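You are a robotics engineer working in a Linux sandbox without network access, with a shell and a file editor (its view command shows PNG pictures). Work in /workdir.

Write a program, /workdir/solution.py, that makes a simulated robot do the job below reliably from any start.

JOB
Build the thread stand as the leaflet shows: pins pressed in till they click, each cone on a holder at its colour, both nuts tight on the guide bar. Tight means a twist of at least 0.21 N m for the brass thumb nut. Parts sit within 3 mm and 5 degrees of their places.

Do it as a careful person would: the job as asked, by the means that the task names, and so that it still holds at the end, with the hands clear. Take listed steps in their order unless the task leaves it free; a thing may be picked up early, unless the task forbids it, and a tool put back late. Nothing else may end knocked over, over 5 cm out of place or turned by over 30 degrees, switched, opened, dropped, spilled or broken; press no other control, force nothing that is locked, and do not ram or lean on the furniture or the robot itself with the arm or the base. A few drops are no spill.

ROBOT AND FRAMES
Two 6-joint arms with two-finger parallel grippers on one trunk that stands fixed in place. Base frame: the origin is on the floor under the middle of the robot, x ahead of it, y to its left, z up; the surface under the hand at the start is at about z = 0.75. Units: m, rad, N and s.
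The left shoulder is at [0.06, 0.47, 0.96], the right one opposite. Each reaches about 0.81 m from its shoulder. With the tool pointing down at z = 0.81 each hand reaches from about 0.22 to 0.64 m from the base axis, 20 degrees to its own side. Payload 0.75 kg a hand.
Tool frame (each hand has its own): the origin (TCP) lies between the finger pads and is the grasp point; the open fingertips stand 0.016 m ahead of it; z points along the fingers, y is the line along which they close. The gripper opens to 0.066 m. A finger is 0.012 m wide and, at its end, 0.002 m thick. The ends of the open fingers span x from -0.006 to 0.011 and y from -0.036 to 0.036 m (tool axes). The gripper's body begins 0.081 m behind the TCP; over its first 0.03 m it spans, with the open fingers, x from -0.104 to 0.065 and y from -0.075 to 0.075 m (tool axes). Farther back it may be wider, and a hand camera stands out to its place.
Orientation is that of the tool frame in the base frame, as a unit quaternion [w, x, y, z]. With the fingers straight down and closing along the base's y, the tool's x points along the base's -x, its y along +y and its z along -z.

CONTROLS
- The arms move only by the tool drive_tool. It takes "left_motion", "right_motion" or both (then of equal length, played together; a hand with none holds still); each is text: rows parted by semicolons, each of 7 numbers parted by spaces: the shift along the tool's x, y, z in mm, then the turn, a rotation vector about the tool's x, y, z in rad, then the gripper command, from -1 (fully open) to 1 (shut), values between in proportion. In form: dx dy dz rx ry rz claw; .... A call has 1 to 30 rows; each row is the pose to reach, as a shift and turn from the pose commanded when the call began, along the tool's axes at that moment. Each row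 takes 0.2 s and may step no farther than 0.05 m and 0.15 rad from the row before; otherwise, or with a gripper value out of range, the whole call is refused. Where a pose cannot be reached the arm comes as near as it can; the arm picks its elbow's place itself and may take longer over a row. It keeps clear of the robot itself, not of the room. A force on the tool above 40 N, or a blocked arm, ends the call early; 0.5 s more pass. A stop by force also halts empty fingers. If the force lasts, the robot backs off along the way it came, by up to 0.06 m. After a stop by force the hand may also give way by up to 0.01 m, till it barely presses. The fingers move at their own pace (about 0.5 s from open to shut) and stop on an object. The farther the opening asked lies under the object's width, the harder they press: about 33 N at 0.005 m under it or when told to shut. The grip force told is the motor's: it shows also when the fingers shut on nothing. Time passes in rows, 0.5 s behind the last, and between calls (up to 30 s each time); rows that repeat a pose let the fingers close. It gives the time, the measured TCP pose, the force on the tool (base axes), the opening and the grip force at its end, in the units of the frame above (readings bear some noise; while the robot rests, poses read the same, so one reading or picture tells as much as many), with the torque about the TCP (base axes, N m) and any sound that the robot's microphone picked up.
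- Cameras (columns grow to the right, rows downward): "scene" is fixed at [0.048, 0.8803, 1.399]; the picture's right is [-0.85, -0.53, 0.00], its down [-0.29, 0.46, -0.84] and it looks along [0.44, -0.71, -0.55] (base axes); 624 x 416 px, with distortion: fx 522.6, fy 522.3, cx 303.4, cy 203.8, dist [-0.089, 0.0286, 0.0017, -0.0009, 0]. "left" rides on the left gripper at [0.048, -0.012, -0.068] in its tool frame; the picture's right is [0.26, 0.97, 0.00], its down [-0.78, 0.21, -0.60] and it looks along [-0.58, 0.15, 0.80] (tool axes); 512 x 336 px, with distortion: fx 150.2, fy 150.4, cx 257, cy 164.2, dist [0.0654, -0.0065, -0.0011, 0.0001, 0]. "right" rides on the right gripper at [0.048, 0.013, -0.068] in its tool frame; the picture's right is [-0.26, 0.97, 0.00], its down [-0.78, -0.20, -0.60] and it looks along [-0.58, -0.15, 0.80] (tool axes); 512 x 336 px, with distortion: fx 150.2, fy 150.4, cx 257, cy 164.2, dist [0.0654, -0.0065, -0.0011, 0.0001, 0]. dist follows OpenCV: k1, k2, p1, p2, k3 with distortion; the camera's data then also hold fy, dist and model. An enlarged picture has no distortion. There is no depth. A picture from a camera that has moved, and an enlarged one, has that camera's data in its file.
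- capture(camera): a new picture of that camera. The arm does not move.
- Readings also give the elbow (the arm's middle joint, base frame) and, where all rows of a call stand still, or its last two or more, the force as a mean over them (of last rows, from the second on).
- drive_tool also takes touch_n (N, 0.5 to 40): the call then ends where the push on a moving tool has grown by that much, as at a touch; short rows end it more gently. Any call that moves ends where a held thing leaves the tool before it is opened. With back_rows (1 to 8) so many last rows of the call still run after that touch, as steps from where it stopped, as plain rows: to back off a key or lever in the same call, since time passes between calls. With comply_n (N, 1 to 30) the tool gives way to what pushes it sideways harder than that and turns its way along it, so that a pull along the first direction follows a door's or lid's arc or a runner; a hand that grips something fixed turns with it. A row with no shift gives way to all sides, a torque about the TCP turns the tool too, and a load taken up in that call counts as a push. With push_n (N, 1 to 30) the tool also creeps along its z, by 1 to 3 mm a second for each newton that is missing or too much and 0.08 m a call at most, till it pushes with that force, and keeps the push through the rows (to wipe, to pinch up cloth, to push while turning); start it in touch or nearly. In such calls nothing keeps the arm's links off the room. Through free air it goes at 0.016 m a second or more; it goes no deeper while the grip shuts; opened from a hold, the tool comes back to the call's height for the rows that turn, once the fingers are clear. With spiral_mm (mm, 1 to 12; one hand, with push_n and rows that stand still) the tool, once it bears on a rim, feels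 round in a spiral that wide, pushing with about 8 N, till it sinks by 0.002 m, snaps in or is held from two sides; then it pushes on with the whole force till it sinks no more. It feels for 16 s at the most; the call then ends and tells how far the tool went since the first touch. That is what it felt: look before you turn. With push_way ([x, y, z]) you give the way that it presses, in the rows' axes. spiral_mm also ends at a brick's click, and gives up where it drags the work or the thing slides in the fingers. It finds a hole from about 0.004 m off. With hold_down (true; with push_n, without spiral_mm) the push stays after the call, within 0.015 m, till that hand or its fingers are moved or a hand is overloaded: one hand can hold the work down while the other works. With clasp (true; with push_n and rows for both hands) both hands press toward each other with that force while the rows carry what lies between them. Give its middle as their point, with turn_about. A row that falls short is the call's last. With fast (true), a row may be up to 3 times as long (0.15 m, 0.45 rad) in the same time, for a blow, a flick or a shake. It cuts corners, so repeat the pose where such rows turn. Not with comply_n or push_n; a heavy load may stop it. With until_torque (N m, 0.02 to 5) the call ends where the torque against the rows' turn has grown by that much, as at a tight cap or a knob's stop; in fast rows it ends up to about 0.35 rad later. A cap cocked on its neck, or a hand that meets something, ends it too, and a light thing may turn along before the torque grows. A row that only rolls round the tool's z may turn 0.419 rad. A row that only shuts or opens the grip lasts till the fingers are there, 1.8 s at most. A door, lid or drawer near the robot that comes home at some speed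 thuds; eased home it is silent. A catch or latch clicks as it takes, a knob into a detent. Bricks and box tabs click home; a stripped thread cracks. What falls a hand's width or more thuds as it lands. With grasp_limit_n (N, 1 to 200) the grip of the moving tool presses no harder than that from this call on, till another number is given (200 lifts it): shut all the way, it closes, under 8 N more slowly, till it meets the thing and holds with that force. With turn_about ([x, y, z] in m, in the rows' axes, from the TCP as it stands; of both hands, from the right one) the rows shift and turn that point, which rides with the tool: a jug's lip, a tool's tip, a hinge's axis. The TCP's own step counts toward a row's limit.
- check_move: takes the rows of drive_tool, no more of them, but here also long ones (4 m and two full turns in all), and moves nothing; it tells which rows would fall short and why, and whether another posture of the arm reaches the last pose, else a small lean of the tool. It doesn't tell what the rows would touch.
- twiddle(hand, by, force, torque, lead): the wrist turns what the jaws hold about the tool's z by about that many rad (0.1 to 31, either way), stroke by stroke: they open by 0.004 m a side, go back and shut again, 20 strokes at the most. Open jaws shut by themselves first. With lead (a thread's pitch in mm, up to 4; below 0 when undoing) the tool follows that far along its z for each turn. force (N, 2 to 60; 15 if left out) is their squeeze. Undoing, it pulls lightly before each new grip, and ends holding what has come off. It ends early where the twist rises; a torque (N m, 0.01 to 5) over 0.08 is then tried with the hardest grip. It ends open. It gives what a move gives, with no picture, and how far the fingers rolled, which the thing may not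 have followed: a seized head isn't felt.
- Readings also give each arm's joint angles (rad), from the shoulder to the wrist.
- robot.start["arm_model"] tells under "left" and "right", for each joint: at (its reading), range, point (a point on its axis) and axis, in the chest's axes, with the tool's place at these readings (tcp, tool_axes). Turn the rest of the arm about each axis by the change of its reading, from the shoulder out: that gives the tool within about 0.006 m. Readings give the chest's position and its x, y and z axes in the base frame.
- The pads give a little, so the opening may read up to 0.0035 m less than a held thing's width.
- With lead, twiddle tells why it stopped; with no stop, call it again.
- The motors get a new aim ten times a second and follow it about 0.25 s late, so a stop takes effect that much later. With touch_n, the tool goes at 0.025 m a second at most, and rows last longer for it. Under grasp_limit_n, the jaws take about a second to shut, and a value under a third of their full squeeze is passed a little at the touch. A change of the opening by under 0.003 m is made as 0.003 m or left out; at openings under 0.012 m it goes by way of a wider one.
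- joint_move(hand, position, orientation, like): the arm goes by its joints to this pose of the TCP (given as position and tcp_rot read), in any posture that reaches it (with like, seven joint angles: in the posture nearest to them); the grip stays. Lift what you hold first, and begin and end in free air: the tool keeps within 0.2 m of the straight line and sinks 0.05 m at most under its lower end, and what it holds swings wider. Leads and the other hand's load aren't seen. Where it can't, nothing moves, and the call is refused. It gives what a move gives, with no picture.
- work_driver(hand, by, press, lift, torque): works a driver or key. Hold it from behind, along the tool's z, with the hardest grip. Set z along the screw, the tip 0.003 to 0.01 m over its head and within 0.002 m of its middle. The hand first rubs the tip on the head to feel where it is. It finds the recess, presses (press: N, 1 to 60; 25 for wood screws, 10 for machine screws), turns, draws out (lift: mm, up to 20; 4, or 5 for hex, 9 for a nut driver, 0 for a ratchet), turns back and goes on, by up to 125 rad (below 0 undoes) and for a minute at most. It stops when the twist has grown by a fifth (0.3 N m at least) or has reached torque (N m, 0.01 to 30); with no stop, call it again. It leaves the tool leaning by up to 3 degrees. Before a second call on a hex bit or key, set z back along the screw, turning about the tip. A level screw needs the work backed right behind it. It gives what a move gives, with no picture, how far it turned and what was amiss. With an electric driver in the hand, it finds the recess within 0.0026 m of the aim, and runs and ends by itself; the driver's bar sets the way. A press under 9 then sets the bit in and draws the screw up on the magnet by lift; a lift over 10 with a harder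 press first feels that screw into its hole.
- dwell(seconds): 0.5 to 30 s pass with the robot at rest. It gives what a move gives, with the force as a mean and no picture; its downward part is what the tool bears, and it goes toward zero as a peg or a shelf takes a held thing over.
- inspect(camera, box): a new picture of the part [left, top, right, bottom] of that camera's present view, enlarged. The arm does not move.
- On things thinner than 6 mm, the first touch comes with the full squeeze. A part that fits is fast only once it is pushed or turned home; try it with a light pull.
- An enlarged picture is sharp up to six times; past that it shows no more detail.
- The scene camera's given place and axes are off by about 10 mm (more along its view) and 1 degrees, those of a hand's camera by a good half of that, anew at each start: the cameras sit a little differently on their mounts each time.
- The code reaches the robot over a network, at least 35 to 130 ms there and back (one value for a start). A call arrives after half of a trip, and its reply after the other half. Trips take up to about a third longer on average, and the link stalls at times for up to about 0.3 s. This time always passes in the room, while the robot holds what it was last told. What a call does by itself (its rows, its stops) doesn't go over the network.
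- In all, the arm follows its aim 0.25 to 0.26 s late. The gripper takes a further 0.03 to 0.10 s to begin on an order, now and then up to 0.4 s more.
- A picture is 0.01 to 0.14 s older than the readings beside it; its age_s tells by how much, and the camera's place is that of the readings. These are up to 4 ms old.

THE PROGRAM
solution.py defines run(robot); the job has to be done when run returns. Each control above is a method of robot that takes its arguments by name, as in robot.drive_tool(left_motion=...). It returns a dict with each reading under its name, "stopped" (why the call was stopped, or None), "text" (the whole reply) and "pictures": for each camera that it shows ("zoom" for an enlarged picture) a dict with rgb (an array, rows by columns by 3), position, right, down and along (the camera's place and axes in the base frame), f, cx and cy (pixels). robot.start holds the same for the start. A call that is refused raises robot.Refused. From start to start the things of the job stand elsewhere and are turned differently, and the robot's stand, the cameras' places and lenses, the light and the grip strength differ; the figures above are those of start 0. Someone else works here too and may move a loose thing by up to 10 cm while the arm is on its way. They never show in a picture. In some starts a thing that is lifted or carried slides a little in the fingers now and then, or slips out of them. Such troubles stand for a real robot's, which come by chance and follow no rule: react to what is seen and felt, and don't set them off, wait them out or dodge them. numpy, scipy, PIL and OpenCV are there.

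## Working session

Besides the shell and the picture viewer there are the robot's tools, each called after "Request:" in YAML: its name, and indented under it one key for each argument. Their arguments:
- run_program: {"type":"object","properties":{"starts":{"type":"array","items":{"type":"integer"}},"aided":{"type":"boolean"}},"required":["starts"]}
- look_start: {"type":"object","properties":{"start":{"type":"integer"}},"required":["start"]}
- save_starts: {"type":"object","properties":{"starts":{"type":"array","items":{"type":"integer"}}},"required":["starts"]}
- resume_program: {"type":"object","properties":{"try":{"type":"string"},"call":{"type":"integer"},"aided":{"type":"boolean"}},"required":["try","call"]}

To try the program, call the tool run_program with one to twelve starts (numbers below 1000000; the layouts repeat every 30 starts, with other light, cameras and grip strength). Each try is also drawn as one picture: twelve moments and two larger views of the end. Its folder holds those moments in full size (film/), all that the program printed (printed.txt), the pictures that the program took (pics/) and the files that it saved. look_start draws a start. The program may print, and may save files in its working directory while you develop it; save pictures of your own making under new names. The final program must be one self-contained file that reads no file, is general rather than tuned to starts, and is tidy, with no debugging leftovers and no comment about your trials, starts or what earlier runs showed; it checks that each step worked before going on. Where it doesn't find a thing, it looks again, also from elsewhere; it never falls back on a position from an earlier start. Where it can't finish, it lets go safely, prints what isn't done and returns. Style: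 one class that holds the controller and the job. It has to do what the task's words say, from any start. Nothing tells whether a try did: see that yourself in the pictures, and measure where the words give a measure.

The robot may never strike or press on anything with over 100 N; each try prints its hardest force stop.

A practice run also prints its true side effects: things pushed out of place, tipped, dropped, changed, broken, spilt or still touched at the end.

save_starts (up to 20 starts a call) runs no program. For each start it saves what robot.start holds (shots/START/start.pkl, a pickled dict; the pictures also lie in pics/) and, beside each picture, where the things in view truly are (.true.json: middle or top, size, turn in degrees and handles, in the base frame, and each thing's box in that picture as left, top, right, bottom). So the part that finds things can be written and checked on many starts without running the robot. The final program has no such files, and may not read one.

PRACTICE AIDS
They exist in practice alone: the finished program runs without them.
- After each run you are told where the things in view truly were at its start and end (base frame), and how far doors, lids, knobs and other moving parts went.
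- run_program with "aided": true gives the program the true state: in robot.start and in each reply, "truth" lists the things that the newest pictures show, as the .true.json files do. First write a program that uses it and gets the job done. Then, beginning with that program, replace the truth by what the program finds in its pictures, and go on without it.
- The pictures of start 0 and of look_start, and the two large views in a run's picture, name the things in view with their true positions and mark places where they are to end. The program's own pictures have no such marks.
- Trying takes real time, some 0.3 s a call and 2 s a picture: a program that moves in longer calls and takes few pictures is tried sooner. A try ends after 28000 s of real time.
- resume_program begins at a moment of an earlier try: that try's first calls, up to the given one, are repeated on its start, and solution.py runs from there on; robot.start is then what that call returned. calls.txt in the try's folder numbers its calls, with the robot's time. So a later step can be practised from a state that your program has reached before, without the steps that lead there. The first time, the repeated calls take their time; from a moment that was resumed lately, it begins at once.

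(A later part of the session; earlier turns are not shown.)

```bash
cd /workdir && cat src/c_plan.py src/d0_survey.py
```

```text
    # ---------------------------------------------------------------- planning

    @staticmethod
    def posture(arm, tools):
        """For poses of the tool: how awkward each is (inf if out of reach), the elbow and the wrist."""
        fingers, closing = tools[:, :3, 2], tools[:, :3, 1]
        shoulder, wrist = arm.points[1], tools[:, :3, 3] - HAND_LENGTH * fingers
        span = np.linalg.norm(wrist - shoulder, axis=1)
        way, across = unit(wrist - shoulder), unit(np.cross(UP, wrist - shoulder))
        along = (UPPER_ARM ** 2 - FOREARM ** 2 + span ** 2) / (2 * span)
        rise = np.sqrt(np.maximum(UPPER_ARM ** 2 - along ** 2, 0))
        elbow = shoulder + way * along[:, None] + np.cross(way, across) * rise[:, None]
        forearm = unit(wrist - elbow)
        hinge = unit(np.cross(forearm, fingers))
        bend = np.arccos(np.clip((forearm * fingers).sum(1), -1, 1))
        roll = np.arccos(np.clip((hinge * across).sum(1), -1, 1))
        twist = np.arccos(np.clip((hinge * closing).sum(1), -1, 1))
        cost = (np.maximum(span - 0.55, 0) / 0.035) ** 2 + (np.maximum(0.6 - bend, 0) / 0.25) ** 2
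        cost += 0.3 * roll ** 2 + 0.08 * twist ** 2 + (np.maximum(0.25 - span, 0) / 0.05) ** 2
        possible = (span < 0.592) & (span > 0.16) & (bend > 0.25) & (bend < 2.08) & (roll < 1.7) & (twist < 2.8)
        return np.where(possible, cost, np.inf), elbow, wrist

    def balls(self, but=()):
        """What stands about, as balls."""
        found = [moved_balls(self.base @ pose(place=socket * [1, 1, 0]), BALLS["socket"])
                 for socket in SOCKETS if self.base is not None and "base" not in but]
        for part in self.parts:
            if not any(part is other for other in but) and part.pose is not None and not self.is_held(part):
                found.append(moved_balls(part.pose, BALLS[part.kind]))
        return np.vstack([np.zeros((0, 4)), *found])

    def is_held(self, part):
        return any(arm.held is part for arm in self.arms.values())

    def slabs(self):
        blocks = ROBOT_BODY + self.fixtures
        if self.base is not None:
            blocks.append(slab(self.base, -1000 * PLATE[:2], 1000 * PLATE))
        return blocks

    def clearance(self, arm, tools, gap, balls, load=None):
        """How far arm, gripper and the balls of its load stay from everything, at each pose."""
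        boxes, slabs = gripper_boxes(gap), self.slabs()
        _, elbow, wrist = self.posture(arm, tools)
        corners = np.stack([boxes[:, [i, j, k], [0, 1, 2]] for i in (0, 1) for j in (0, 1) for k in (0, 1)], 1)
        corners = np.einsum("nij,mj->nmi", tools[:, :3, :3], corners.reshape(-1, 3)) + tools[:, None, :3, 3]
        room = slab_distance(slabs, corners).min(1) + 0.004
        near = np.linalg.norm(balls[None, :, :3] - tools[:, None, :3, 3], axis=2).min(0) < 0.3
        if near.any():
            local = np.einsum("nji,nmj->nmi", tools[:, :3, :3], balls[None, near, :3] - tools[:, None, :3, 3])
            for low, high in boxes:
                room = np.minimum(room, (box_distance(local, low, high) - balls[near, 3]).min(1))
        carried = np.stack([np.c_[wrist + (elbow - wrist) * t, np.full(len(tools), 0.04)]
                            for t in np.linspace(0, 1, 8)], 1)
        if load is not None:
            held = np.einsum("nij,mj->nmi", tools[:, :3, :3], load[:, :3]) + tools[:, None, :3, 3]
            carried = np.hstack([carried, np.dstack([held, np.tile(load[:, 3], (len(tools), 1))])])
        room = np.minimum(room, (slab_distance(slabs, carried[..., :3]) - carried[..., 3]).min(1))
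        if len(balls):
            apart = cdist(carried[..., :3].reshape(-1, 3), balls[:, :3]) - balls[:, 3]
            room = np.minimum(room, (apart.min(1).reshape(len(tools), -1) - carried[..., 3]).min(1))
        return room

    def raised(self, arm, tool, z):
        """The tool lifted to z, and drawn towards the shoulder as far as its reach demands."""
        lifted = shifted(tool, UP * max(z - tool[2, 3], 0))
        span = apply(lifted, (0, 0, -HAND_LENGTH)) - arm.points[1]
        limit = max(np.linalg.norm(apply(tool, (0, 0, -HAND_LENGTH)) - arm.points[1]), 0.575)
        spare = np.sqrt(max(limit ** 2 - span[2] ** 2, 0.01)) - np.linalg.norm(span[:2])
        return shifted(lifted, unit(span * [1, 1, 0]) * min(spare, 0))

    @staticmethod
    def sweep(arm, start, goal, step):
        """Poses from start to goal that swing round the shoulder and keep the wrist within its range."""
        ends = []
        for tool in (start, goal):
            wrist = apply(tool, (0, 0, -HAND_LENGTH)) - arm.points[1]
            azimuth, (yaw, pitch, roll) = np.arctan2(wrist[1], wrist[0]), tool_angles(tool)
            ends.append(np.array([azimuth, np.linalg.norm(wrist[:2]), wrist[2], wrap(yaw - azimuth), pitch, roll]))
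        turn = abs(ends[1][0] + ends[1][3] - ends[0][0] - ends[0][3]) + np.abs(ends[1] - ends[0])[4:].sum()
        count = int(np.ceil(max(np.linalg.norm(goal[:3, 3] - start[:3, 3]) / step, turn / 0.1, 1)))
        path = []
        for t in eased(count + 1):
            azimuth, radius, height, yaw, pitch, roll = ends[0] + t * (ends[1] - ends[0])
            rot = Rotation.from_euler("ZYX", [azimuth + yaw, -pitch, roll]).as_matrix() @ DOWN
            wrist = arm.points[1] + [radius * np.cos(azimuth), radius * np.sin(azimuth), height]
            path.append(pose(rot, wrist + HAND_LENGTH * rot[:, 2]))
        return path

    def route(self, arm, goal, step):
        """The lowest way to goal, up, across and down, that is clear of everything."""
        start, part = self.tool(arm), arm.held
        balls = self.balls([part])
        load = None if part is None else moved_balls(arm.in_hand, BALLS[part.kind])
        best, lowest = None, min(start[2, 3], goal[2, 3])
        if np.linalg.norm((goal - start)[:2, 3]) > 0.06:
            lowest = max(lowest, SAFE_HEIGHT + (0.016 if part is None else max(arm.in_hand[2, 3], 0.016)))
        for z in np.arange(lowest, max(lowest + 0.03, 1.16), 0.025):
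            high_start, high_goal = self.raised(arm, start, z), self.raised(arm, goal, z)
            across = self.sweep(arm, high_start, high_goal, step)
            path = np.array([start, *self.line(start, high_start, step), *across, *self.line(high_goal, goal, step)])
            checked = np.array([blend(a, b, t) for a, b in zip(path, path[1:]) for t in (0, 0.5)] + [goal])
            room = self.clearance(arm, checked, self.gap(arm), balls, load)
            from_ends = [np.linalg.norm(checked[:, :2, 3] - end[:2, 3], axis=1) for end in (start, goal)]
            wanted = np.minimum.reduce([room[0] + 0.4 * from_ends[0] - 0.004, room[-1] + 0.4 * from_ends[1] - 0.004,
                                        np.full(len(room), 0.03)])
            lack = max((wanted - room).max(), 0)
            cost = lack + 0.04 * np.isinf(self.posture(arm, path)[0][1:-1]).mean() + 0.04 * (z - lowest)
            if best is None or cost < best[0]:
                best = cost, lack, path
            if lack == 0:
                break
        return best[1:]

    def travel(self, arm, goal, alone=True):
        """Goes to a pose through free air; if alone, with the other arm out of the way."""
        if alone:
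            self.park(self.arms[HANDS[arm.hand == "left"]])
        lack, path = self.route(arm, goal, 0.03)
        if lack > 0.028:
            raise Setback(f"the {arm.hand} arm has no clear way to {np.round(goal[:3, 3], 3)}")
        arm.parked = False
        self.follow(arm, path[1:])
        self.note_rest(arm)

    def park(self, arm):
        if not arm.parked:
            self.travel(arm, pose(hand_rotation(-0.1 * arm.side, 0.3), (0.37, 0.42 * arm.side, 1.08)), alone=False)
            arm.parked = True

    def tool_costs(self, arm, tools, gap, balls, rise):
        """What it costs to bring the tool down by rise to each of these poses."""
        above = tools.copy()
        above[:, 2, 3] += rise
        cost = np.maximum(self.posture(arm, tools)[0], self.posture(arm, above)[0])
        barred = (tools[:, 2, 2] > -0.4) | (np.abs(tools[:, 2, 1]) > 0.45) | (tools[:, 1, 3] * arm.side < -0.29)
        cost += 12 * tools[:, 2, 1] ** 2 + np.where(barred | (tips_height(tools, gap) < -0.0035), np.inf, 0)
        chosen = np.flatnonzero(np.isfinite(cost))
        if len(chosen):
            room = self.clearance(arm, tools[chosen], gap, balls)
            cost[chosen] += (np.maximum(0.018 - room, 0) / 0.009) ** 2 + np.where(room < -0.006, np.inf, 0)
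        return cost

    def clear_of_robot(self, arm, tool, gap):
        """Asks the robot whether it would bring the tool this near to its own body."""
        if tool[0, 3] > 0.32:
            return True
        if arm.aim is None:
            self.guess_aim(arm)
        angles, rows = self.motor_angles(arm) + arm.offsets, [np.zeros(6)]
        way = self.sweep(arm, self.tool(arm), self.raised(arm, tool, 1.0), 0.1)
        for target in (*way[::-3][::-1], shifted(tool, (-0.002, 0, -0.002))):
            angles = self.solve(arm, target, angles)
            if angles is None:
                return False
            row = to_twist(inverse(arm.aim) @ self.chain(arm, angles - arm.offsets)[0])
            other_way = np.r_[row[:3], row[3:] - 2 * np.pi * unit(row[3:])]
            rows.append(min(row, other_way, key=lambda twist: np.linalg.norm(twist[3:] - rows[-1][3:])))
        return "robot's body" not in self.robot.check_move(**self.rows(arm, rows[1:], gap))["text"]

    def grasp_costs(self, part, stop):
        """What it costs to hold a part at a stop, by arm, hold and turn."""
        kind, (grasps, effort), balls = KINDS[part.kind], GRASPS[part.kind], self.balls([part])
        tools, costs = stop.pose @ grasps.reshape(-1, 4, 4), []
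        for arm in self.arms.values():
            cost = self.tool_costs(arm, tools, kind.opening, balls, kind.rise if stop.seat is None else kind.depth + 0.02)
            if stop.seat is not None and part.kind in ("pin", "mast"):
                mouth = apply(stop.pose, UP * (kind.depth + 0.003))
                cost += 4 * in_the_way((tools @ arm.nominal_mount)[:, :3, 3], mouth, self.balls([part, "base"]))
            for tool in part.failed_holds:
                cost += 4 * (np.abs(tools - tool).max((1, 2)) < 0.25)
            costs.append(cost.reshape(grasps.shape[:2]) + effort[:, None] / 2)
        costs = np.array(costs)
        if stop.seat is not None:
            costs[:, len(HOLDS[part.kind]):] = np.inf
        if stop.pose is not part.pose:
            costs[:, :, kind.spins:] = np.inf
        return costs

    def table_room(self, but=()):
        """For each cell of the GRID, how far the bare table reaches round it; below zero where it is not bare."""
        cells, balls = level_grid(TABLE), self.balls(but)
        free = self.free.copy()
        if "base" not in but:
            free &= box_distance(apply(inverse(self.base), cells), -PLATE, PLATE) > 0
        for ball in balls:
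            free &= np.linalg.norm(GRID - ball[:2], axis=2) > ball[3]
        free = np.pad(free, 1)
        return (ndimage.distance_transform_edt(free) - ndimage.distance_transform_edt(~free))[1:-1, 1:-1] * CELL

    def seat_stop(self, kind, seat):
        return SimpleNamespace(pose=self.base @ pose(place=SEATS[kind][seat]), seat=seat)

    def way_stops(self, part, goal):
        """Where a part may be put down on its way, to be taken anew."""
        if part.kind in ("pin", "mast"):
            taken = [goal.seat] + [other.seat for other in self.parts if other.kind == part.kind]
            return [self.seat_stop(part.kind, seat) for seat in range(len(SEATS[part.kind])) if seat not in taken]
        room, stops = self.table_room([part]), []
        yaws = np.arange(8 if part.kind == "bar" else 1) * np.pi / 8
        places = np.array(list(product(np.arange(0.25, 0.52, 0.01), np.arange(-0.6, 0.6, 0.01), yaws)))
        spare = least_room(room, places, BALLS[part.kind] * (part.kind == "bar"))
        for _ in range(12):
            *spot, yaw = places[spare.argmax()]
            if spare.max() > (0.022 if part.kind == "bar" else 0.038):
                stops.append(resting(part.kind, 0, yaw, spot))
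            if spare.max() > 0.058 and tilt_of(part.pose) > 0.5 and len(stops) < 45:
                stops += [resting(part.kind, RESTS[part.kind][1], yaw, spot) for yaw in np.arange(8) * np.pi / 4]
            spare[np.linalg.norm(places[:, :2] - spot, axis=1) < 0.07] = 0
        return [SimpleNamespace(pose=place, seat=None) for place in stops]

    def plan_leg(self, part, goal):
        """The first leg of the cheapest way of a part to its seat, or None."""
        stops = [SimpleNamespace(pose=part.pose, seat=None), goal]
        costs = [self.grasp_costs(part, stop) for stop in stops]
        grasps, opening = GRASPS[part.kind][0], KINDS[part.kind].opening
        for _ in range(80):
            best = np.array(costs).min(3).reshape(len(stops), -1)
            legs = (best[:, None] + best).min(2) + 3
            if legs[0, 1] > 8 and len(stops) == 2 and self.way_stops(part, goal):
                stops += self.way_stops(part, goal)
                costs += [self.grasp_costs(part, stop) for stop in stops[2:]]
                continue
            onward = np.where(np.arange(len(stops)) == 1, 0, np.inf)
            for _ in range(3):
                onward[2:] = np.minimum(onward, (legs + onward).min(1))[2:]
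            to = (legs[0] + onward).argmin()
            if np.isinf(legs[0, to] + onward[to]):
                break
            hand, hold = divmod((best[0] + best[to]).argmin(), len(grasps))
            arm, (take, put) = self.arms[HANDS[hand]], (costs[k][hand, hold].argmin() for k in (0, to))
            for k, spin in ((0, take), (to, put)):
                if not self.clear_of_robot(arm, stops[k].pose @ grasps[hold, spin], opening):
                    costs[k][hand, hold, spin] = np.inf
                    break
            else:
                square = grasps[hold, take % KINDS[part.kind].spins]
                return SimpleNamespace(cost=legs[0, to] + onward[to], arm=arm, grasp=grasps[hold, take], square=square,
                                       seat=stops[to].seat, pose=stops[to].pose @ grasps[hold, put] @ inverse(square))
        return None

    # ---------------------------------------------------------------- finding the base, and calibrating on it

    def set_base(self, place):
        """Takes the base, with all that sits on it, to be at a place."""
        for part in self.parts:
            if part.seat is not None:
                part.pose = place @ inverse(self.base) @ part.pose
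        self.base = place

    def sight_base(self, view, moved=False):
        """Looks for the base in a view, and fits the arms' errors to all the views that showed it."""
        yaws = np.radians(np.arange(0, 360, 6))
        if self.base is not None and not moved:
            yaws = heading(self.base) + np.radians(np.arange(-9, 10, 3))
        score, guess = match_flat([view], BASE_PATCHES, TABLE + PLATE[2], yaws)
        balls = self.balls(["base"])
        fit = fit_base(view, guess, guess, (0.006, 0.006, 0.012, 0.05, 0.05, 0.05), (8, 6, 4, 3, 2, 2), balls)
        if score < 1.0 or fit.count < 80 or fit.share < 0.65:
            return False
        if self.base is None or moved or np.linalg.norm((guess - self.stations[-1])[:2, 3]) > 0.06:
            self.stations.append(guess)
        self.sightings.append((view, fit, len(self.stations) - 1))
        plate = apply(fit.pose, box_edge((0, 0.005, PLATE[2]), (0.1, 0.035), (9, 3))[:, :3])
        plate = plate[unhidden(view, plate, balls)]
        if len(plate) > 18:
            view.arm.white = np.percentile(sample(view.rgb, project(view, plate)), 70, axis=0)
        self.calibrate()
        return True

    def calibrate(self):
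        """Fits the joints' offsets, the cameras' mounts and the places where the base has stood."""
        arms = list(self.arms.values())
        spread = np.tile([0.02, 0.02, 0.02, 0.05, 0.05, 0.05, 0.005, 0.005, 0.005, 0.008, 0.008, 0.008], 2)

        def misses(x):
            errors, stations = dict(zip(HANDS, x[:24].reshape(2, 2, 6))), x[24:].reshape(-1, 3)
            found = [x[:24] / spread]
            for view, fit, station in self.sightings:
                camera = self.camera(view.arm, view.angles, *errors[view.arm.hand])
                pixels = project(view, apply(flat_pose(*stations[station]), fit.points), camera)
                found.append(0.3 * ((pixels - fit.pixels) * fit.normals).sum(1))
            return np.concatenate(found)

        start = [np.r_[arm.offsets, arm.mount] for arm in arms] + [[*at[:2, 3], heading(at)] for at in self.stations]
        fit = least_squares(misses, np.concatenate(start), x_scale=0.001, loss="soft_l1", f_scale=2, max_nfev=12)
        for arm, errors in zip(arms, fit.x[:24].reshape(2, 2, 6)):
            arm.offsets, arm.mount = errors
        self.stations = [flat_pose(*row) for row in fit.x[24:].reshape(-1, 3)]
        self.set_base(self.stations[-1])

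    def look_at(self, arm, spot, turn, pitch, z):
        """A view from the height z that shows a spot of the table clear of the fingers."""
        spot = np.array([*spot[:2], TABLE])
        towards = spot - arm.points[1]
        rot = hand_rotation(np.arctan2(towards[1], towards[0]) + turn * arm.side, pitch)
        sight, eye = rot @ [-0.15, 0, 1], rot @ arm.nominal_mount[:3, 3]
        tool = pose(rot, spot + sight * (z + eye[2] - spot[2]) / sight[2] - eye)
        wrist = apply(tool, (0, 0, -HAND_LENGTH)) - arm.points[1]
        reach, limit = np.linalg.norm(wrist[:2]), np.sqrt(0.56 ** 2 - wrist[2] ** 2)
        tool = shifted(tool, unit(wrist * [1, 1, 0]) * (np.clip(reach, 0.2, limit) - reach))
        tool = shifted(tool, (max(0.26 - tool[0, 3], 0), 0, 0))
        while self.clearance(arm, tool[None], OPEN, self.balls())[0] < 0.025 and tool[2, 3] < 1.15:
            tool = self.raised(arm, tool, tool[2, 3] + 0.02)
        self.travel(arm, tool)
        return self.view(arm)

    def renewed(self, views):
        """The views with their poses and colours as now calibrated."""
        return [self.view_of(view.arm, view.picture, view.angles, view.gap) for view in views]

    def look_round(self):
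        """Looks over the table with each camera from several sides, and calibrates on the base."""
        views, self.fixtures = [], [slab(pose(), (0, -800), (900, 800, 965))]
        outlooks = ((0.6, 0.3, 1.06), (-0.7, 0.5, 1.01), (-0.2, 0.1, 1.01), (1.3, 0.25, 1.01), (0.2, 0.65, 1.03),
                    (-1.2, 0.2, 1.03), (0.9, 0.55, 1.06), (0.0, 0.35, 1.1))
        for arm in self.arms.values():
            self.park(arm)
        for arm in self.arms.values():
            views.append(self.view(arm))
            seen = 0
            for outlook in outlooks:
                if seen < 5:
                    views.append(self.look_at(arm, (0.45, 0) if self.base is None else self.base[:2, 3], *outlook))
                    seen += self.sight_base(views[-1])
            if seen < 3:
                raise Unfinished(f"the {arm.hand} camera does not show the base")
            for x, y, turn in ((0.33, 0.3, 1.9), (0.5, 0.36, 0.4), (0.32, 0.3, -0.8))[arm.hand == "right":]:
                views.append(self.look_at(arm, (x, y * arm.side), turn, 0.1, 1.04))
        self.fixtures = []
        return self.renewed(views)

    # ---------------------------------------------------------------- finding everything else

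    def survey(self):
        """Finds the base, the bare table, the leaflet and all the parts."""
        views = self.look_round()
        cells = level_grid(TABLE)
        cloth = colour_at(views, "cloth", cells)
        self.free = (np.nan_to_num(cloth) > 0.7).sum(0) >= np.maximum(2, 0.35 * np.isfinite(cloth).sum(0))
        self.free = ndimage.binary_opening(self.free, iterations=2)
        from_base = box_distance(apply(inverse(self.base), cells), -PLATE, PLATE)
        self.free |= ndimage.binary_closing(self.free | (from_base < 0.004), iterations=4) & (from_base < 0.04)
        hull = cv2.convexHull(np.argwhere(self.free)[:, ::-1].astype(np.int32))
        self.zone = cv2.fillConvexPoly(np.zeros(self.free.shape, np.uint8), hull, 1) > 0

        score, leaflet = match_flat(views, LEAFLET_PATCHES, TABLE, np.radians(np.arange(-30, 31, 2)))
        if score > 1.2:
            self.fixtures.append(slab(leaflet @ pose(rotation([0, np.pi / 6, 0])), (0, -215), (60, 215, 300)))
            behind = apply(inverse(leaflet), cells)
            self.zone &= (behind[..., 0] < 0.02) | (np.abs(behind[..., 1]) > 0.22)

        _, board = match_flat(views, BOARD_PATCHES, TABLE + 0.008, np.radians(np.arange(0, 360, 6)))
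        score, board = match_flat(views, BOARD_PATCHES, TABLE + 0.008, heading(board) + np.radians(np.arange(-4, 5)))
        if score < 0.8:
            raise Unfinished("the board with the pins is not to be seen")
        self.fixtures += [slab(board, (-155, -23), (153, 137, 8)), slab(board, (-150, 92), (22, 121, 20)),
                          slab(board, (45, 91), (150, 121, 43))]
        for kind, spots in DELIVERED.items():
            for spot in spots:
                self.add_part(kind, "yellow" if kind == "nut" else "grey", board @ pose(place=np.array(spot) / 1000))

        zone = self.zone & (slab_distance(self.slabs(), level_grid(TABLE + 0.007)) > 0)
        by_cones = np.zeros_like(zone)
        for colour in THREADS:
            found = self.find(views, "cone", colour, zone)
            self.add_part("cone", colour, found[0] if found else None)
            for place in found:
                by_cones |= np.linalg.norm(GRID - place[:2, 3], axis=2) < 0.27
        found = self.find(views, "holder", "grey", zone & by_cones, len(HOLES))
        for place in found + [None] * (len(HOLES) - len(found)):
            self.add_part("holder", "grey", place)
        self.find_lost()

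    def add_part(self, kind, colour, place):
        self.parts.append(SimpleNamespace(kind=kind, colour=colour, pose=place, last_seen=None, seat=None, done=False,
                                          failed_holds=[]))

    def find(self, views, kind, colour, zone, count=1):
        """The poses of up to count parts of a kind and colour that the views show in a zone."""
        shape, tried, fits = SHAPES[kind], [], []
        known = [middle_of(part.kind, part.pose) for part in self.parts if part.pose is not None]
        for score, place in search_part(views, kind, colour, zone):
            middle = middle_of(kind, place)
            sure = [middle_of(kind, other) for _, share, other in fits if share > 0.8]
            if len(tried) == 4 + 4 * count or len(sure) == count:
                break
            if any(np.linalg.norm(middle - other) < 0.03 and axis @ place[:3, 2] > 0.75 for other, axis in tried):
                continue
            if any(np.linalg.norm(middle - other) < 0.025 for other in known + sure):
                continue
            tried.append((middle, place[:3, 2]))
            near = [view for view in views if unhidden(view, apply(place, BALLS[kind][:, :3]), ()).all()]
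            near = sorted(near, key=lambda view: np.linalg.norm(view.pose[:3, 3] - middle))[:3]
            for tilt in (0.02, 0.12)[int(abs(place[2, 2]) < 0.9):]:
                fit = fit_shape(near, shape, place, pose(place=middle), (0.006, 0.006, 0.004, tilt, tilt, tilt))
                share = fit.share
                if 0.5 < share < 0.8:
                    share = np.mean([fit_shape([view], shape, fit.pose, pose(place=middle), [0.0015] * 3 + [0.01] * 3).share
                                     for view in near])
                if share > (0.6 if kind == "cone" else 0.72):
                    fits.append((share + 0.3 * score - 0.5 * tilt, share, settled(kind, fit.pose)))
                if share > 0.8:
                    break
        found = []
        for _, _, place in sorted(fits, key=lambda fit: -fit[0]):
            if all(np.linalg.norm(middle_of(kind, place) - other) > 0.025 for other in known):
                found.append(place)
                known.append(middle_of(kind, place))
        return found[:count]

    def lose(self, part, near=None):
        part.last_seen = middle_of(part.kind, part.pose) if near is None else near
        part.pose, part.seat, part.done = None, None, False

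    def find_on_seat(self, views, part):
        """Looks whether a lost part is on a seat near to where it was."""
        kind, taken = KINDS[part.kind], [other.seat for other in self.parts if other.kind == part.kind]
        for seat, rise in product(range(len(SEATS[part.kind])), np.arange(0.002, kind.depth, 0.012)):
            place = shifted(self.seat_stop(part.kind, seat).pose, UP * rise)
            if seat not in taken and np.linalg.norm(place[:2, 3] - part.last_seen[:2]) < 0.04:
                fit = fit_shape(views, SHAPES[part.kind], place, place, (0.002, 0.002, 0.005, 0.02, 0.02, 0.02), self.balls())
                if fit.share > max(kind.sure, 0.55):
                    part.pose, part.seat = fit.pose, seat
                    part.done = part.kind in ("holder", "cone", "mast", "bar") and self.is_home(part)
                    return

    def find_lost(self):
        """Looks for each part whose place is not known, first round where it was, then over the whole table."""
        for part in self.parts:
            if part.pose is not None:
                continue
            spots = [(0.35, 0.3), (0.52, 0.5), (0.55, 0.2), (0.3, 0.52), (0.35, 0.0), (0.52, -0.1), (0.35, -0.35)]
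            rounds = [(spot, self.zone) for spot in spots]
            if part.last_seen is not None:
                spot = part.last_seen[:2]
                rounds[:0] = [(spot, self.zone & (np.linalg.norm(GRID - spot, axis=2) < far)) for far in (0.14, 0.25)]
            for k, (spot, zone) in enumerate(rounds):
                arm = self.arms[HANDS[int(spot[1] < 0)]]
                self.grip(arm, OPEN)
                views = [self.look_at(arm, spot, turn + 0.3 * (k % 3), 0.1, 0.98 + 0.03 * (k % 2)) for turn in (1.0, -1.0)]
                if part.last_seen is not None:
                    self.find_on_seat(views, part)
                if part.pose is None:
                    part.pose = next(iter(self.find(views, part.kind, part.colour, zone)), None)
                if part.pose is not None:
                    break
            else:
                raise Unfinished(f"a {part.kind} is not to be found")

    def review(self, view):
        """Makes sure that the loose holders and cones that a view should show are still there."""
        for part in self.parts:
            if part.kind in ("holder", "cone") and part.seat is None and part.pose is not None and not self.is_held(part):
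                spine = apply(part.pose, UP * SHAPES[part.kind].height * np.linspace(0.15, 0.75, 5)[:, None])
                if unhidden(view, spine, self.balls([part])).all() and np.linalg.norm(spine[2] - view.pose[:3, 3]) < 0.4:
                    if colour_at([view], "cloth", spine).mean() > 0.7:
                        self.lose(part)
                        raise Setback(f"a {part.kind} has been moved")
```

```bash
cd /workdir && cat src/a2_shapes.py src/a3_space.py src/a4_maps.py
```

```text
# -------------------------------------------------------------------- shapes of the parts

def make_shape(profile, rings=(), spacing=0.004):
    """A solid from its sections (z, half width, squareness[, half length]) in mm, foot first.

    rings are circles (x, z, radius, facing up or down) on its flat faces.
    """
    table = np.array([(*row, row[1])[:4] if len(row) > 2 else (*row, 0, row[1]) for row in profile], float)
    z, half_y, square, half_x = (table * [0.001, 0.001, 1, 0.001]).T
    angle = np.arange(32) * np.pi / 16
    circle = np.c_[np.cos(angle), np.sin(angle)]
    outline = np.where(square[:, None, None] > 0, circle / np.abs(circle).max(1)[:, None], circle)
    grid = np.dstack([outline * np.c_[half_x, half_y][:, None], np.tile(z[:, None], 32)])
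    ahead = np.roll(grid, -1, 1)
    faces = unit(np.cross(ahead[:-1] - grid[1:], ahead[1:] - grid[:-1]))
    capped = np.concatenate([np.tile(-UP, (1, 32, 1)), faces, np.tile(UP, (1, 32, 1))])
    segments = np.vstack([np.dstack([grid, ahead, capped[:-1], capped[1:]]).reshape(-1, 12),
                          np.dstack([grid[:-1], grid[1:], np.roll(faces, 1, 1), faces]).reshape(-1, 12)])
    edges = []
    for a, b, one, other in segments.reshape(-1, 4, 3):
        count = int(np.ceil(np.linalg.norm(b - a) / spacing))
        if count and one @ other < 0.9999:
            edge = line_edge(a, b, count, 0.5 / count)
            edges.append(np.c_[edge, np.tile(np.r_[one, other, np.linalg.norm(b - a) / count], (count, 1))])
    for x, height, radius, facing in rings:
        edge = ring_edge(np.array([x, 0, height]) / 1000, radius / 1000, 24)
        edges.append(np.c_[edge, np.tile(np.r_[facing * UP, -facing * UP * 1e-3, radius / 3800], (24, 1))])
    return SimpleNamespace(z=z + 1e-7 * np.arange(len(z)), half_x=half_x, half_y=half_y, square=square,
                           height=z[-1], edges=np.vstack(edges), grid=grid)


def inside(shape, points, skin):
    """Whether points, in the shape's frame, lie deeper in it than skin."""
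    x, y, z = np.moveaxis(points, -1, 0)
    deep = np.ones(z.shape, bool)
    for level in (z - skin, z + skin):
        u = np.abs(x) / np.maximum(np.interp(level, shape.z, shape.half_x, 0, 0) - skin, 1e-9)
        v = np.abs(y) / np.maximum(np.interp(level, shape.z, shape.half_y, 0, 0) - skin, 1e-9)
        deep &= np.where(np.interp(level, shape.z, shape.square) > 0.5, np.maximum(u, v), np.hypot(u, v)) < 1
    return deep


def visible_edges(shape, place, eye):
    """The outlines and sharp edges of a shape at a place as seen from eye, and the length of each."""
    edges = shape.edges
    sight = unit(apply(inverse(place), eye) - edges[:, :3])
    one, other = (sight * edges[:, 6:9]).sum(1) > 0, (sight * edges[:, 9:12]).sum(1) > 0
    sharp = (edges[:, 6:9] * edges[:, 9:12]).sum(1) < 0.78
    painted = np.linalg.norm(edges[:, 9:12], axis=1) < 0.5
    keep = np.where(painted, one, (one != other) | (sharp & one))
    edges, sight = edges[keep], sight[keep]
    steps = np.geomspace(0.0006, 0.12, 30)
    clear = ~inside(shape, edges[:, None, :3] + sight[:, None] * steps[:, None], 0.0002).any(1)
    return moved_edge(place, edges[clear, :6]), edges[clear, 12]


SHAPES = {
    "pin": make_shape([(0, 2.3), (1.2, 3.5), (10, 3.5), (10, 6), (75.7, 6), (80, 4)], spacing=0.002),
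    "holder": make_shape([(0, 30), (4, 30), (4, 19.8), (39.5, 16.6), (43, 14)], [(0, 43, 6.45, 1), (0, 0, 6.45, -1)]),
    "cone": make_shape([(0, 26.7), (9, 24.2), (11.3, 27.3), (21, 27.2), (95.8, 18.5), (95.8, 14.9), (106, 13.8)],
                       [(0, 106, 11.3, 1), (0, 0, 24, -1)]),
    "mast": make_shape([(0, 7, 1), (185.8, 7, 1), (185.8, 3), (204.5, 3), (206, 2.15)]),
    "bar": make_shape([(0, 12, 1, 150), (8, 12, 1, 150)],
                      [(x, 8, 4, 1) for x in (-135, 135)] + [(x, 8, 7, 1) for x in (-99, -33, 33, 99)], 0.008),
    "stud": make_shape([(-12, 3), (-1.5, 3), (0, 2.15)], spacing=0.001),
    "nut": make_shape([(0, 8), (5.2, 8), (7.6, 13.7), (16.4, 13.7), (17.5, 12.7)],
                      [(0, 17.5, 3.3, 1), (0, 0, 3.3, -1)], 0.002),
}


# -------------------------------------------------------------------- fitting shapes to pictures

def finger_mask(view):
    """The pixels that the gripper's own fingers cover."""
    mask = np.zeros(view.rgb.shape[:2], np.uint8)
    outline = np.array(FINGER) / 1000
    for side in (-1, 1):
        points = apply(view.tool, (outline + [0, view.gap / 2, 0]) * [1, side, 1])
        hull = cv2.convexHull(np.clip(project(view, points), -5000, 5000).astype(np.int32))
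        cv2.fillConvexPoly(mask, hull, 1)
    return mask


def edge_distances(view):
    """For each of 8 directions, how many pixels it is to the nearest edge that runs that way."""
    if not hasattr(view, "distances"):
        smooth = cv2.GaussianBlur(view.rgb, (0, 0), 1.1)
        gx, gy = (cv2.Sobel(smooth, cv2.CV_32F, k, 1 - k) for k in (1, 0))
        xx, yy, xy = ((a * b).sum(2) for a, b in ((gx, gx), (gy, gy), (gx, gy)))
        angle, size = 0.5 * np.arctan2(2 * xy, xx - yy), 4 * np.sqrt(xx + yy)
        floor = max(np.percentile(size, 25), 6)
        edges = cv2.Canny((size * np.cos(angle)).astype(np.int16), (size * np.sin(angle)).astype(np.int16),
                          2.5 * floor, 5 * floor, L2gradient=True) > 0
        view.noise = floor / 32
        view.distances = np.array([
            cv2.distanceTransform((~(edges & (np.cos(2 * angle - k * np.pi / 4) > 0.77))).astype(np.uint8),
                                  cv2.DIST_L2, 3) for k in range(8)])
    return view.distances


def unhidden(view, points, balls):
    """Which points a view shows, past the fingers and the balls."""
    eye, pixels = view.pose[:3, 3], project(view, points)
    if not hasattr(view, "fingers"):
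        view.fingers = finger_mask(view)
    keep = in_picture(view, pixels) & (apply(inverse(view.pose), points)[:, 2] > 0.02)
    keep[keep] = view.fingers[tuple(pixels[keep, ::-1].astype(int).T)] == 0
    if len(balls):
        keep &= ~in_the_way(eye, points, balls)
    return keep


def usable_edges(view, shape, place, balls):
    """The edges of a shape that a view can show, with their weights."""
    edge, length = visible_edges(shape, place, view.pose[:3, 3])
    keep = unhidden(view, edge[:, :3], balls)
    edge, length = edge[keep], length[keep]
    ends = [project(view, edge[:, :3] + t * edge[:, 3:] * length[:, None]) for t in (0, 1)]
    return edge, np.minimum(np.linalg.norm(ends[1] - ends[0], axis=1) / 5, 1)


def fit_base(view, guess, frame, spread, reaches, balls=()):
    """The pose of the base near guess that fits a view, and the edge points that were found."""
    light, spread, x = view.rgb.min(2), np.array(spread, float), np.zeros(6)

    def placed(x):
        return frame @ from_twist(x * spread) @ inverse(frame) @ guess

    for reach in reaches:
        edge = BASE_EDGES[unhidden(view, apply(placed(x), BASE_EDGES[:, :3]), balls)]
        if len(edge) < 4:
            return SimpleNamespace(pose=guess, count=0, tried=0, share=0.0)
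        pixels, normals = edge_pixels(view, moved_edge(placed(x), edge))
        found, strength = find_steps(light, pixels, normals, reach)
        miss, step = ((found - pixels) * normals).sum(1), np.zeros(6)
        slope = np.stack([((project(view, apply(placed(x + d), edge[:, :3])) - pixels) * normals).sum(1) / 0.01
                          for d in 0.01 * np.eye(6)], 1)
        for width in reach * np.geomspace(1, 0.25, 7):
            trust = (strength > 6) / (1 + ((miss - slope @ step) / width) ** 2) ** 2
            step = np.linalg.solve(slope.T @ (slope * trust[:, None]) + np.eye(6), slope.T @ (trust * miss) - x)
        x = x + step
    good = (strength > 6) & (np.abs(miss - slope @ step) < 0.5 * reach)
    return SimpleNamespace(pose=placed(x), count=good.sum(), tried=len(good), share=good.mean(),
                           points=edge[good, :3], pixels=found[good], normals=normals[good])


def fit_shape(views, shape, guess, frame, spread, balls=()):
    """The pose of a shape near guess that best explains the edges in the views.

    spread tells how far it may lie off, along and about the axes of frame. The result holds the
    pose and the share of the shape's edges that were found there.
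    """
    random, spread = np.random.default_rng(0), np.array(spread, float)

    def placed(x):
        return frame @ from_twist(x * spread) @ inverse(frame) @ guess

    def linearised(x):
        rows = []
        for view in views:
            edge, weight = usable_edges(view, shape, placed(x), balls)
            pixels, normals = edge_pixels(view, edge)
            local = apply(inverse(placed(x)), edge[:, :3])
            slopes = [(project(view, apply(placed(x + d), local)) - pixels) / 0.01 for d in 0.01 * np.eye(6)]
            if len(edge):
                rows.append((view, pixels, normals, np.stack(slopes, -1), weight))
        return rows

    def refined(x, reaches):
        share = 0.0
        for reach in reaches:
            rows = []
            for view, pixels, normals, slopes, weight in linearised(x):
                found, strength = find_steps(view.rgb, pixels, normals, reach)
                rows.append((((found - pixels) * normals).sum(1), (slopes * normals[:, :, None]).sum(1), weight,
                             strength > 2.5 * view.noise))
            if not rows:
                break
            (miss, slope, weight, strong), step = map(np.concatenate, zip(*rows)), np.zeros(6)
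            for _ in range(5):
                trust = weight * strong / (1 + ((miss - slope @ step) / (0.35 * reach if reach < 4 else reach)) ** 2) ** 2
                step = np.linalg.solve(slope.T @ (slope * trust[:, None]) + np.eye(6), slope.T @ (trust * miss) - x)
            x = x + step
            share = (weight * strong * (np.abs(miss - slope @ step) < 1.2)).sum() / (weight.sum() + 1e-9)
        return SimpleNamespace(pose=placed(x), share=share)

    x, cloud = np.zeros(6), random.normal(size=(2400, 6)) * 1.2
    for shrink in 0.6 ** np.arange(7):
        cost, total = np.zeros(len(cloud)), 1e-9
        for view, pixels, normals, slopes, weight in linearised(x):
            maps = edge_distances(view)
            way = np.round(np.arctan2(normals[:, 1], normals[:, 0]) * 8 / np.pi).astype(int) % 8
            alike = np.abs(normals @ normals.T) > 0.85
            weight = weight / (alike @ weight + 1) ** 0.6
            pick = np.argsort(random.random(len(weight)) / (weight + 1e-9))[:130]
            weight, way = weight * weight.sum() / (weight[pick].sum() + 1e-9), way[pick]
            moved = (pixels[pick, :, None] + slopes[pick] @ (cloud - x).T + 0.5).astype(int)
            distance = maps[way[:, None], np.clip(moved[:, 1], 0, maps.shape[1] - 1),
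                            np.clip(moved[:, 0], 0, maps.shape[2] - 1)]
            limit = np.clip(0.5 * shrink * np.sqrt((slopes ** 2).sum(2).mean()), 2.5, 14)
            cost += weight[pick] @ np.minimum(distance / limit, 1)
            total += weight[pick].sum()
        best = cloud[np.argsort(cost / total + 0.004 * (cloud ** 2).sum(1))[:40]]
        x = best[0]
        cloud = np.vstack([best, best[random.integers(0, 40, 900)] + 0.3 * shrink * random.normal(size=(900, 6))
                           + 0.3 * (best[random.integers(0, 40, 900)] - best[random.integers(0, 40, 900)])])

    near = refined(x, (3, 2, 2))
    wide = refined(x, (12, 8, 5, 3, 2, 2)) if near.share < 0.85 else near
    return wide if wide.share > near.share + 0.04 else near


# -------------------------------------------------------------------- room to move in

def column(radius, low, high, top_radius=None):
    """Balls (x, y, z, radius) that fill a column about the z axis, from mm."""
    top_radius = radius if top_radius is None else top_radius
    count = int(np.ceil((high - low) / radius)) + 1
    z, size = np.linspace(low, high, count), np.linspace(radius, top_radius, count)
    return np.c_[0 * z, 0 * z, z, size] / 1000


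def moved_balls(matrix, balls):
    return np.c_[apply(matrix, balls[:, :3]), balls[:, 3]]


BALLS = {
    "pin": column(6.5, 6, 75),
    "holder": np.vstack([column(19, 19, 27), np.c_[ring_edge((0, 0, 0.004), 0.026, 16)[:, :3], np.full(16, 0.004)]]),
    "cone": np.vstack([column(27, 24, 90, 18), np.c_[ring_edge((0, 0, 0.008), 0.02, 10)[:, :3], np.full(10, 0.008)]]),
    "mast": np.vstack([column(9.5, 9, 180), column(4, 190, 203)]),
    "bar": np.array([[x, y, 0.004, 0.007] for x in np.linspace(-0.144, 0.144, 25) for y in (-0.006, 0.006)]),
    "nut": np.array([[0, 0, 0.006, 0.012]]),
    "socket": column(18, 20, 42),
}


def gripper_boxes(gap):
    """Boxes (low corner, high corner) that enclose the gripper, in the tool's frame."""
    boxes = [(-104, -75, -111, 65, 75, -81), (-104, -50, -215, 45, 50, -111), (30, -30, -100, 65, 30, -67)]
    for low, high, half, thick in ((2, 16, 8, 7), (-12, 2, 11, 13), (-32, -12, 16, 25), (-81, -32, 24, 40)):
        inner, outer = gap * 500, gap * 500 + thick
        boxes += [(-half, inner, low, half, outer, high), (-half, -outer, low, half, -inner, high)]
    return np.array(boxes).reshape(-1, 2, 3) / 1000


def tips_height(tools, gap):
    """How high above the table the lower of the fingertips stands, at each pose of the tool."""
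    up = tools[..., 2, :]
    return up[..., 3] + 0.016 * up[..., 2] - 0.007 * np.abs(up[..., 0]) - (gap / 2 + 0.003) * np.abs(up[..., 1]) - TABLE


def box_distance(points, low, high):
    beyond = np.maximum(low - points, points - high)
    return np.linalg.norm(np.maximum(beyond, 0), axis=-1) + np.minimum(beyond.max(-1), 0)


def slab(place, low, high):
    """A block that stands on the table, from its corners in mm in the frame of place."""
    return SimpleNamespace(place=place, low=np.array([*low, -100]) / 1000, high=np.array(high) / 1000)


ROBOT_BODY = [slab(pose(), (-300, -600), (160, 600, 828)), slab(pose(), (-50, -570), (145, -370, 875)),
              slab(pose(), (-50, 370), (145, 570, 875))]


def slab_distance(slabs, points):
    distance = points[..., 2] - TABLE
    for block in slabs:
        distance = np.minimum(distance, box_distance(apply(inverse(block.place), points), block.low, block.high))
    return distance


def tool_angles(tool):
    """Yaw, pitch and roll of a tool; with no roll as for hand_rotation."""
    yaw, pitch, roll = Rotation.from_matrix(tool[:3, :3] @ DOWN).as_euler("ZYX")
    return np.array([yaw, -pitch, roll])


def eased(count):
    """Shares of a way, one a row, that start and end gently."""
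    t = np.arange(1, count + 1) / count
    return t - 0.7 * np.sin(2 * np.pi * t) / (2 * np.pi)


def grasp_poses(kind):
    """The tool's poses on a part, by hold and by turn about its axis, and what each hold costs.

    The turns come once more for each of the kind's ROLLS.
    """
    holds = np.array(HOLDS[kind] + SHIFTS.get(kind, []), float)
    spins = np.arange(KINDS[kind].spins) * 2 * np.pi / KINDS[kind].spins
    tips = pose(place=(0, 0, 0.009))
    rolls = [tips @ pose(rotation([np.radians(roll), 0, 0])) @ inverse(tips) for roll in (0, *ROLLS.get(kind, ()))]
    poses = [[pose(hand_rotation(spin, np.radians(lean)), UP * height / 1000) @ roll for roll in rolls for spin in spins]
             for height, lean in holds]
    return np.array(poses), np.minimum(np.abs(holds[:, 1] - holds[0, 1]) / 26, 1.7) ** 2


GRASPS = {kind: grasp_poses(kind) for kind in KINDS}


def in_the_way(eyes, points, balls):
    """Which of the lines from eyes to points a ball stands in."""
    sight, depth = unit(points - eyes), np.linalg.norm(points - eyes, axis=-1)
    towards = balls[:, :3] - eyes[..., None, :]
    along = (sight[..., None, :] * towards).sum(-1)
    miss = (towards ** 2).sum(-1) - along ** 2
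    return ((miss < balls[:, 3] ** 2) & (along > 0) & (along < depth[..., None] - balls[:, 3])).any(-1)


def spots_on(places, points):
    """Where points of the base lie on the table, for each of its places (x, y, yaw)."""
    spots = (places[:, :1] + 1j * places[:, 1:2]) + np.exp(1j * places[:, 2:]) * (points[:, 0] + 1j * points[:, 1])
    return np.stack([spots.real, spots.imag], -1)


# -------------------------------------------------------------------- colours, and the table from above

# Log ratios of red and of blue to green, against white.
TINTS = {"red": (1.05, 0.06), "yellow": (0.12, -0.95), "green": (-0.8, -0.45), "blue": (-0.44, 0.6),
         "cloth": (0.17, 0.56), "wood": (0.16, -0.27), "grey": (-0.02, 0.03)}
THREADS = ("red", "yellow", "green", "blue")

CELL = 0.004
GRID = np.stack(np.meshgrid(np.arange(0.1, 0.8, CELL), np.arange(-0.76, 0.76, CELL), indexing="ij"), -1)

# What flat things look like from above: colour, weight, middle and half sizes of a patch in mm.
BASE_PATCHES = [("white", 4.5, 0, 0, 155, 67), ("white", -4, 0, 0, 171, 83)]
BASE_PATCHES += [(colour, 0.5, *mark[:2] * 1000, 20, 7) for colour, mark in zip(THREADS, MARKS)]
BOARD_PATCHES = [("wood", 5.2, -1, 57, 154, 80), ("wood", -5, -1, 57, 170, 96), ("grey", 0.5, 0, 0, 150, 12)]
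LEAFLET_PATCHES = [("white", 1, 30, 0, 30, 210), ("grey", 0.8, 30, 0, 30, 210), ("cloth", -1, 30, 0, 30, 210),
                   ("white", -1, -12, 0, 12, 210), ("cloth", 0.5, -12, 0, 12, 210), ("cloth", 0.4, 15, -235, 15, 20)]

# Where the parts on the right-hand board are delivered, in mm in the board's frame.
DELIVERED = {"pin": [(x, 106, 10) for x in (-131, -86, -41, 4)], "mast": [(65, 106, 8), (129, 106, 8)],
             "bar": [(0, 0, 18)], "nut": [(-45, 53, 8), (15, 53, 8)]}

# The tilts from upright, in degrees, at which a part may rest.
RESTS = {"cone": (0, 96.7, 53), "holder": (0, 110, 180), "nut": (0, 90, 180), "pin": (90,), "mast": (0, 90),
         "bar": (0,)}


def tint(rgb):
    level = np.log(rgb + 6)
    return level[..., [0, 2]] - level[..., [1]]


def colour_mask(view, name):
    """The pixels of a view that have one of the TINTS, or are white."""
    if not hasattr(view, "colours"):
        smooth = cv2.GaussianBlur(view.rgb, (0, 0), 0.8)
        apart = cdist((tint(smooth) - tint(view.white)).reshape(-1, 2), list(TINTS.values()))
        names = np.array([*TINTS, "white"])
        nearest = apart.argmin(1).reshape(smooth.shape[:2])
        nearest[(names[nearest] == "grey") & (smooth.mean(2) > 0.68 * view.white.mean())] = len(TINTS)
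        view.colours = {name: (nearest == k).astype(np.float32) for k, name in enumerate(names)}
    return view.colours[name]


def colour_at(views, name, points):
    """For each view and point: how far the point shows a colour, nan where it is not seen."""
    flat, shares = points.reshape(-1, 3), []
    for view in views:
        seen, share = unhidden(view, flat, ()), np.full(len(flat), np.nan)
        share[seen] = ndimage.map_coordinates(colour_mask(view, name), project(view, flat[seen])[:, ::-1].T, order=1)
        shares.append(share.reshape(points.shape[:-1]))
    return np.array(shares)


def seen_mean(shares, axis=0, unseen=0.0):
    count = np.isfinite(shares).sum(axis)
    return np.where(count > 0, np.nansum(shares, axis) / np.maximum(count, 1), unseen)


def level_grid(z):
    return np.dstack([GRID, np.full(GRID.shape[:2], z)])


def least_room(room, places, outline):
    """For each place (x, y, yaw) of an outline, the least that a map of the GRID holds along it."""
    cells = (spots_on(places, outline) - GRID[0, 0]) / CELL
    return ndimage.map_coordinates(room, np.moveaxis(cells, -1, 0), order=1).min(1) - CELL / 2


def match_flat(views, patches, z, yaws):
    """Where a flat thing at the level z matches the views best: the score, and its pose on the table."""
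    maps = {name: seen_mean(colour_at(views, name, level_grid(z))).astype(np.float32)
            for name in {patch[0] for patch in patches}}
    half = max(int((np.hypot(abs(x) + dx, abs(y) + dy)) / 1000 / CELL) for _, _, x, y, dx, dy in patches) + 1
    window = (np.indices((2 * half + 1,) * 2).transpose(1, 2, 0) - half) * CELL * 1000
    best = -np.inf, None
    for yaw in yaws:
        local, kernels = window @ rotation(UP * yaw)[:2, :2], dict.fromkeys(maps, 0)
        for name, weight, *box in patches:
            cover = np.clip((box[2:] - np.abs(local - box[:2])) / (CELL * 1000) + 0.5, 0, 1).prod(2)
            kernels[name] = kernels[name] + weight * cover / cover.sum()
        score = sum(cv2.filter2D(maps[name], -1, kernels[name].astype(np.float32), borderType=cv2.BORDER_CONSTANT)
                    for name in maps)
        if score.max() > best[0]:
            best = score.max(), flat_pose(*GRID.reshape(-1, 2)[score.argmax()], yaw)
    return best


def resting(kind, tilt, yaw, middle=(0, 0), level=TABLE):
    """The pose of a part on a level, with its top tilted towards yaw and its middle over a point."""
    shape, rot = SHAPES[kind], rotation(UP * yaw) @ rotation([0, np.radians(tilt), 0])
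    return pose(rot, [*(middle - rot[:2, 2] * shape.height / 2), level - (shape.grid @ rot[2]).min()])


def middle_of(kind, place):
    return apply(place, UP * SHAPES[kind].height / 2)


def outline_scores(views, kind, colour, middles, axes):
    """How well a colour fills the outline of a part, and no more, for each of its middles and axes."""
    shape = SHAPES[kind]
    z = np.linspace(0.15, 0.85, 4) * shape.height
    radius, spine = np.interp(z, shape.z, shape.half_x)[:, None], axes[:, None] * (z - shape.height / 2)[:, None]
    total, weights = 0, 0.5
    for view in views:
        sight = middles - view.pose[:3, 3]
        side = unit(np.cross(axes, sight))[:, None]
        along, facing = np.cross(unit(sight), side[:, 0])[:, None], np.abs((unit(sight) * axes).sum(1))[:, None, None]
        ends = [[-1], [1]] * (axes[:, None] * shape.height / 2 + along * (facing * radius[[0, -1]] + 0.007))
        points = [spine + side * offset for offset in (0.65 * radius, -0.65 * radius, radius + 0.007, -radius - 0.007)]
        shares = colour_at([view], colour, middles[:, None] + np.hstack([*points, ends]))[0]
        weight = np.isfinite(shares).mean(1) ** 4 * (0.35 / np.linalg.norm(sight, axis=1)) ** 2
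        total = total + weight * (seen_mean(shares[:, :8], 1) - seen_mean(shares[:, 8:], 1))
        weights = weights + weight
    return total / weights


def search_part(views, kind, colour, zone):
    """Scores and poses at which a part may rest within a zone of the GRID, the best first."""
    middles, places = [], []
    for tilt in RESTS[kind]:
        turns = [resting(kind, tilt, yaw, level=TABLE + 0.004) for yaw in np.arange(16 if tilt % 180 else 1) * np.pi / 8]
        spots = level_grid(middle_of(kind, turns[0])[2])[zone & (np.indices(zone.shape).sum(0) % 2 == 0)]
        shares = seen_mean(colour_at(views, colour, spots))
        for spot in spots[np.argsort(-shares)[:min((shares > 0.4).sum(), 2000 if len(turns) == 1 else 250)]]:
            middles += [spot] * len(turns)
            places += [shifted(turn, spot * [1, 1, 0]) for turn in turns]
    if not places:
        return []
    scores = outline_scores(views, kind, colour, np.array(middles), np.array(places)[:, :3, 2])
    return [(scores[k], places[k]) for k in np.argsort(-scores) if scores[k] > 0.2]


def settled(kind, place):
    """A fitted pose without the turns that the part's shape or its rest on a level leaves no room for."""
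    axis = place[:3, 2]
    if tilt_of(place) < 0.05:
        return flat_pose(*place[:2, 3], heading(place) if KINDS[kind].spins < 24 else 0, place[2, 3])
    if KINDS[kind].spins < 24:
        return place
    return pose(rotation(UP * np.arctan2(axis[1], axis[0])) @ rotation([0, tilt_of(place), 0]), place[:3, 3])
```

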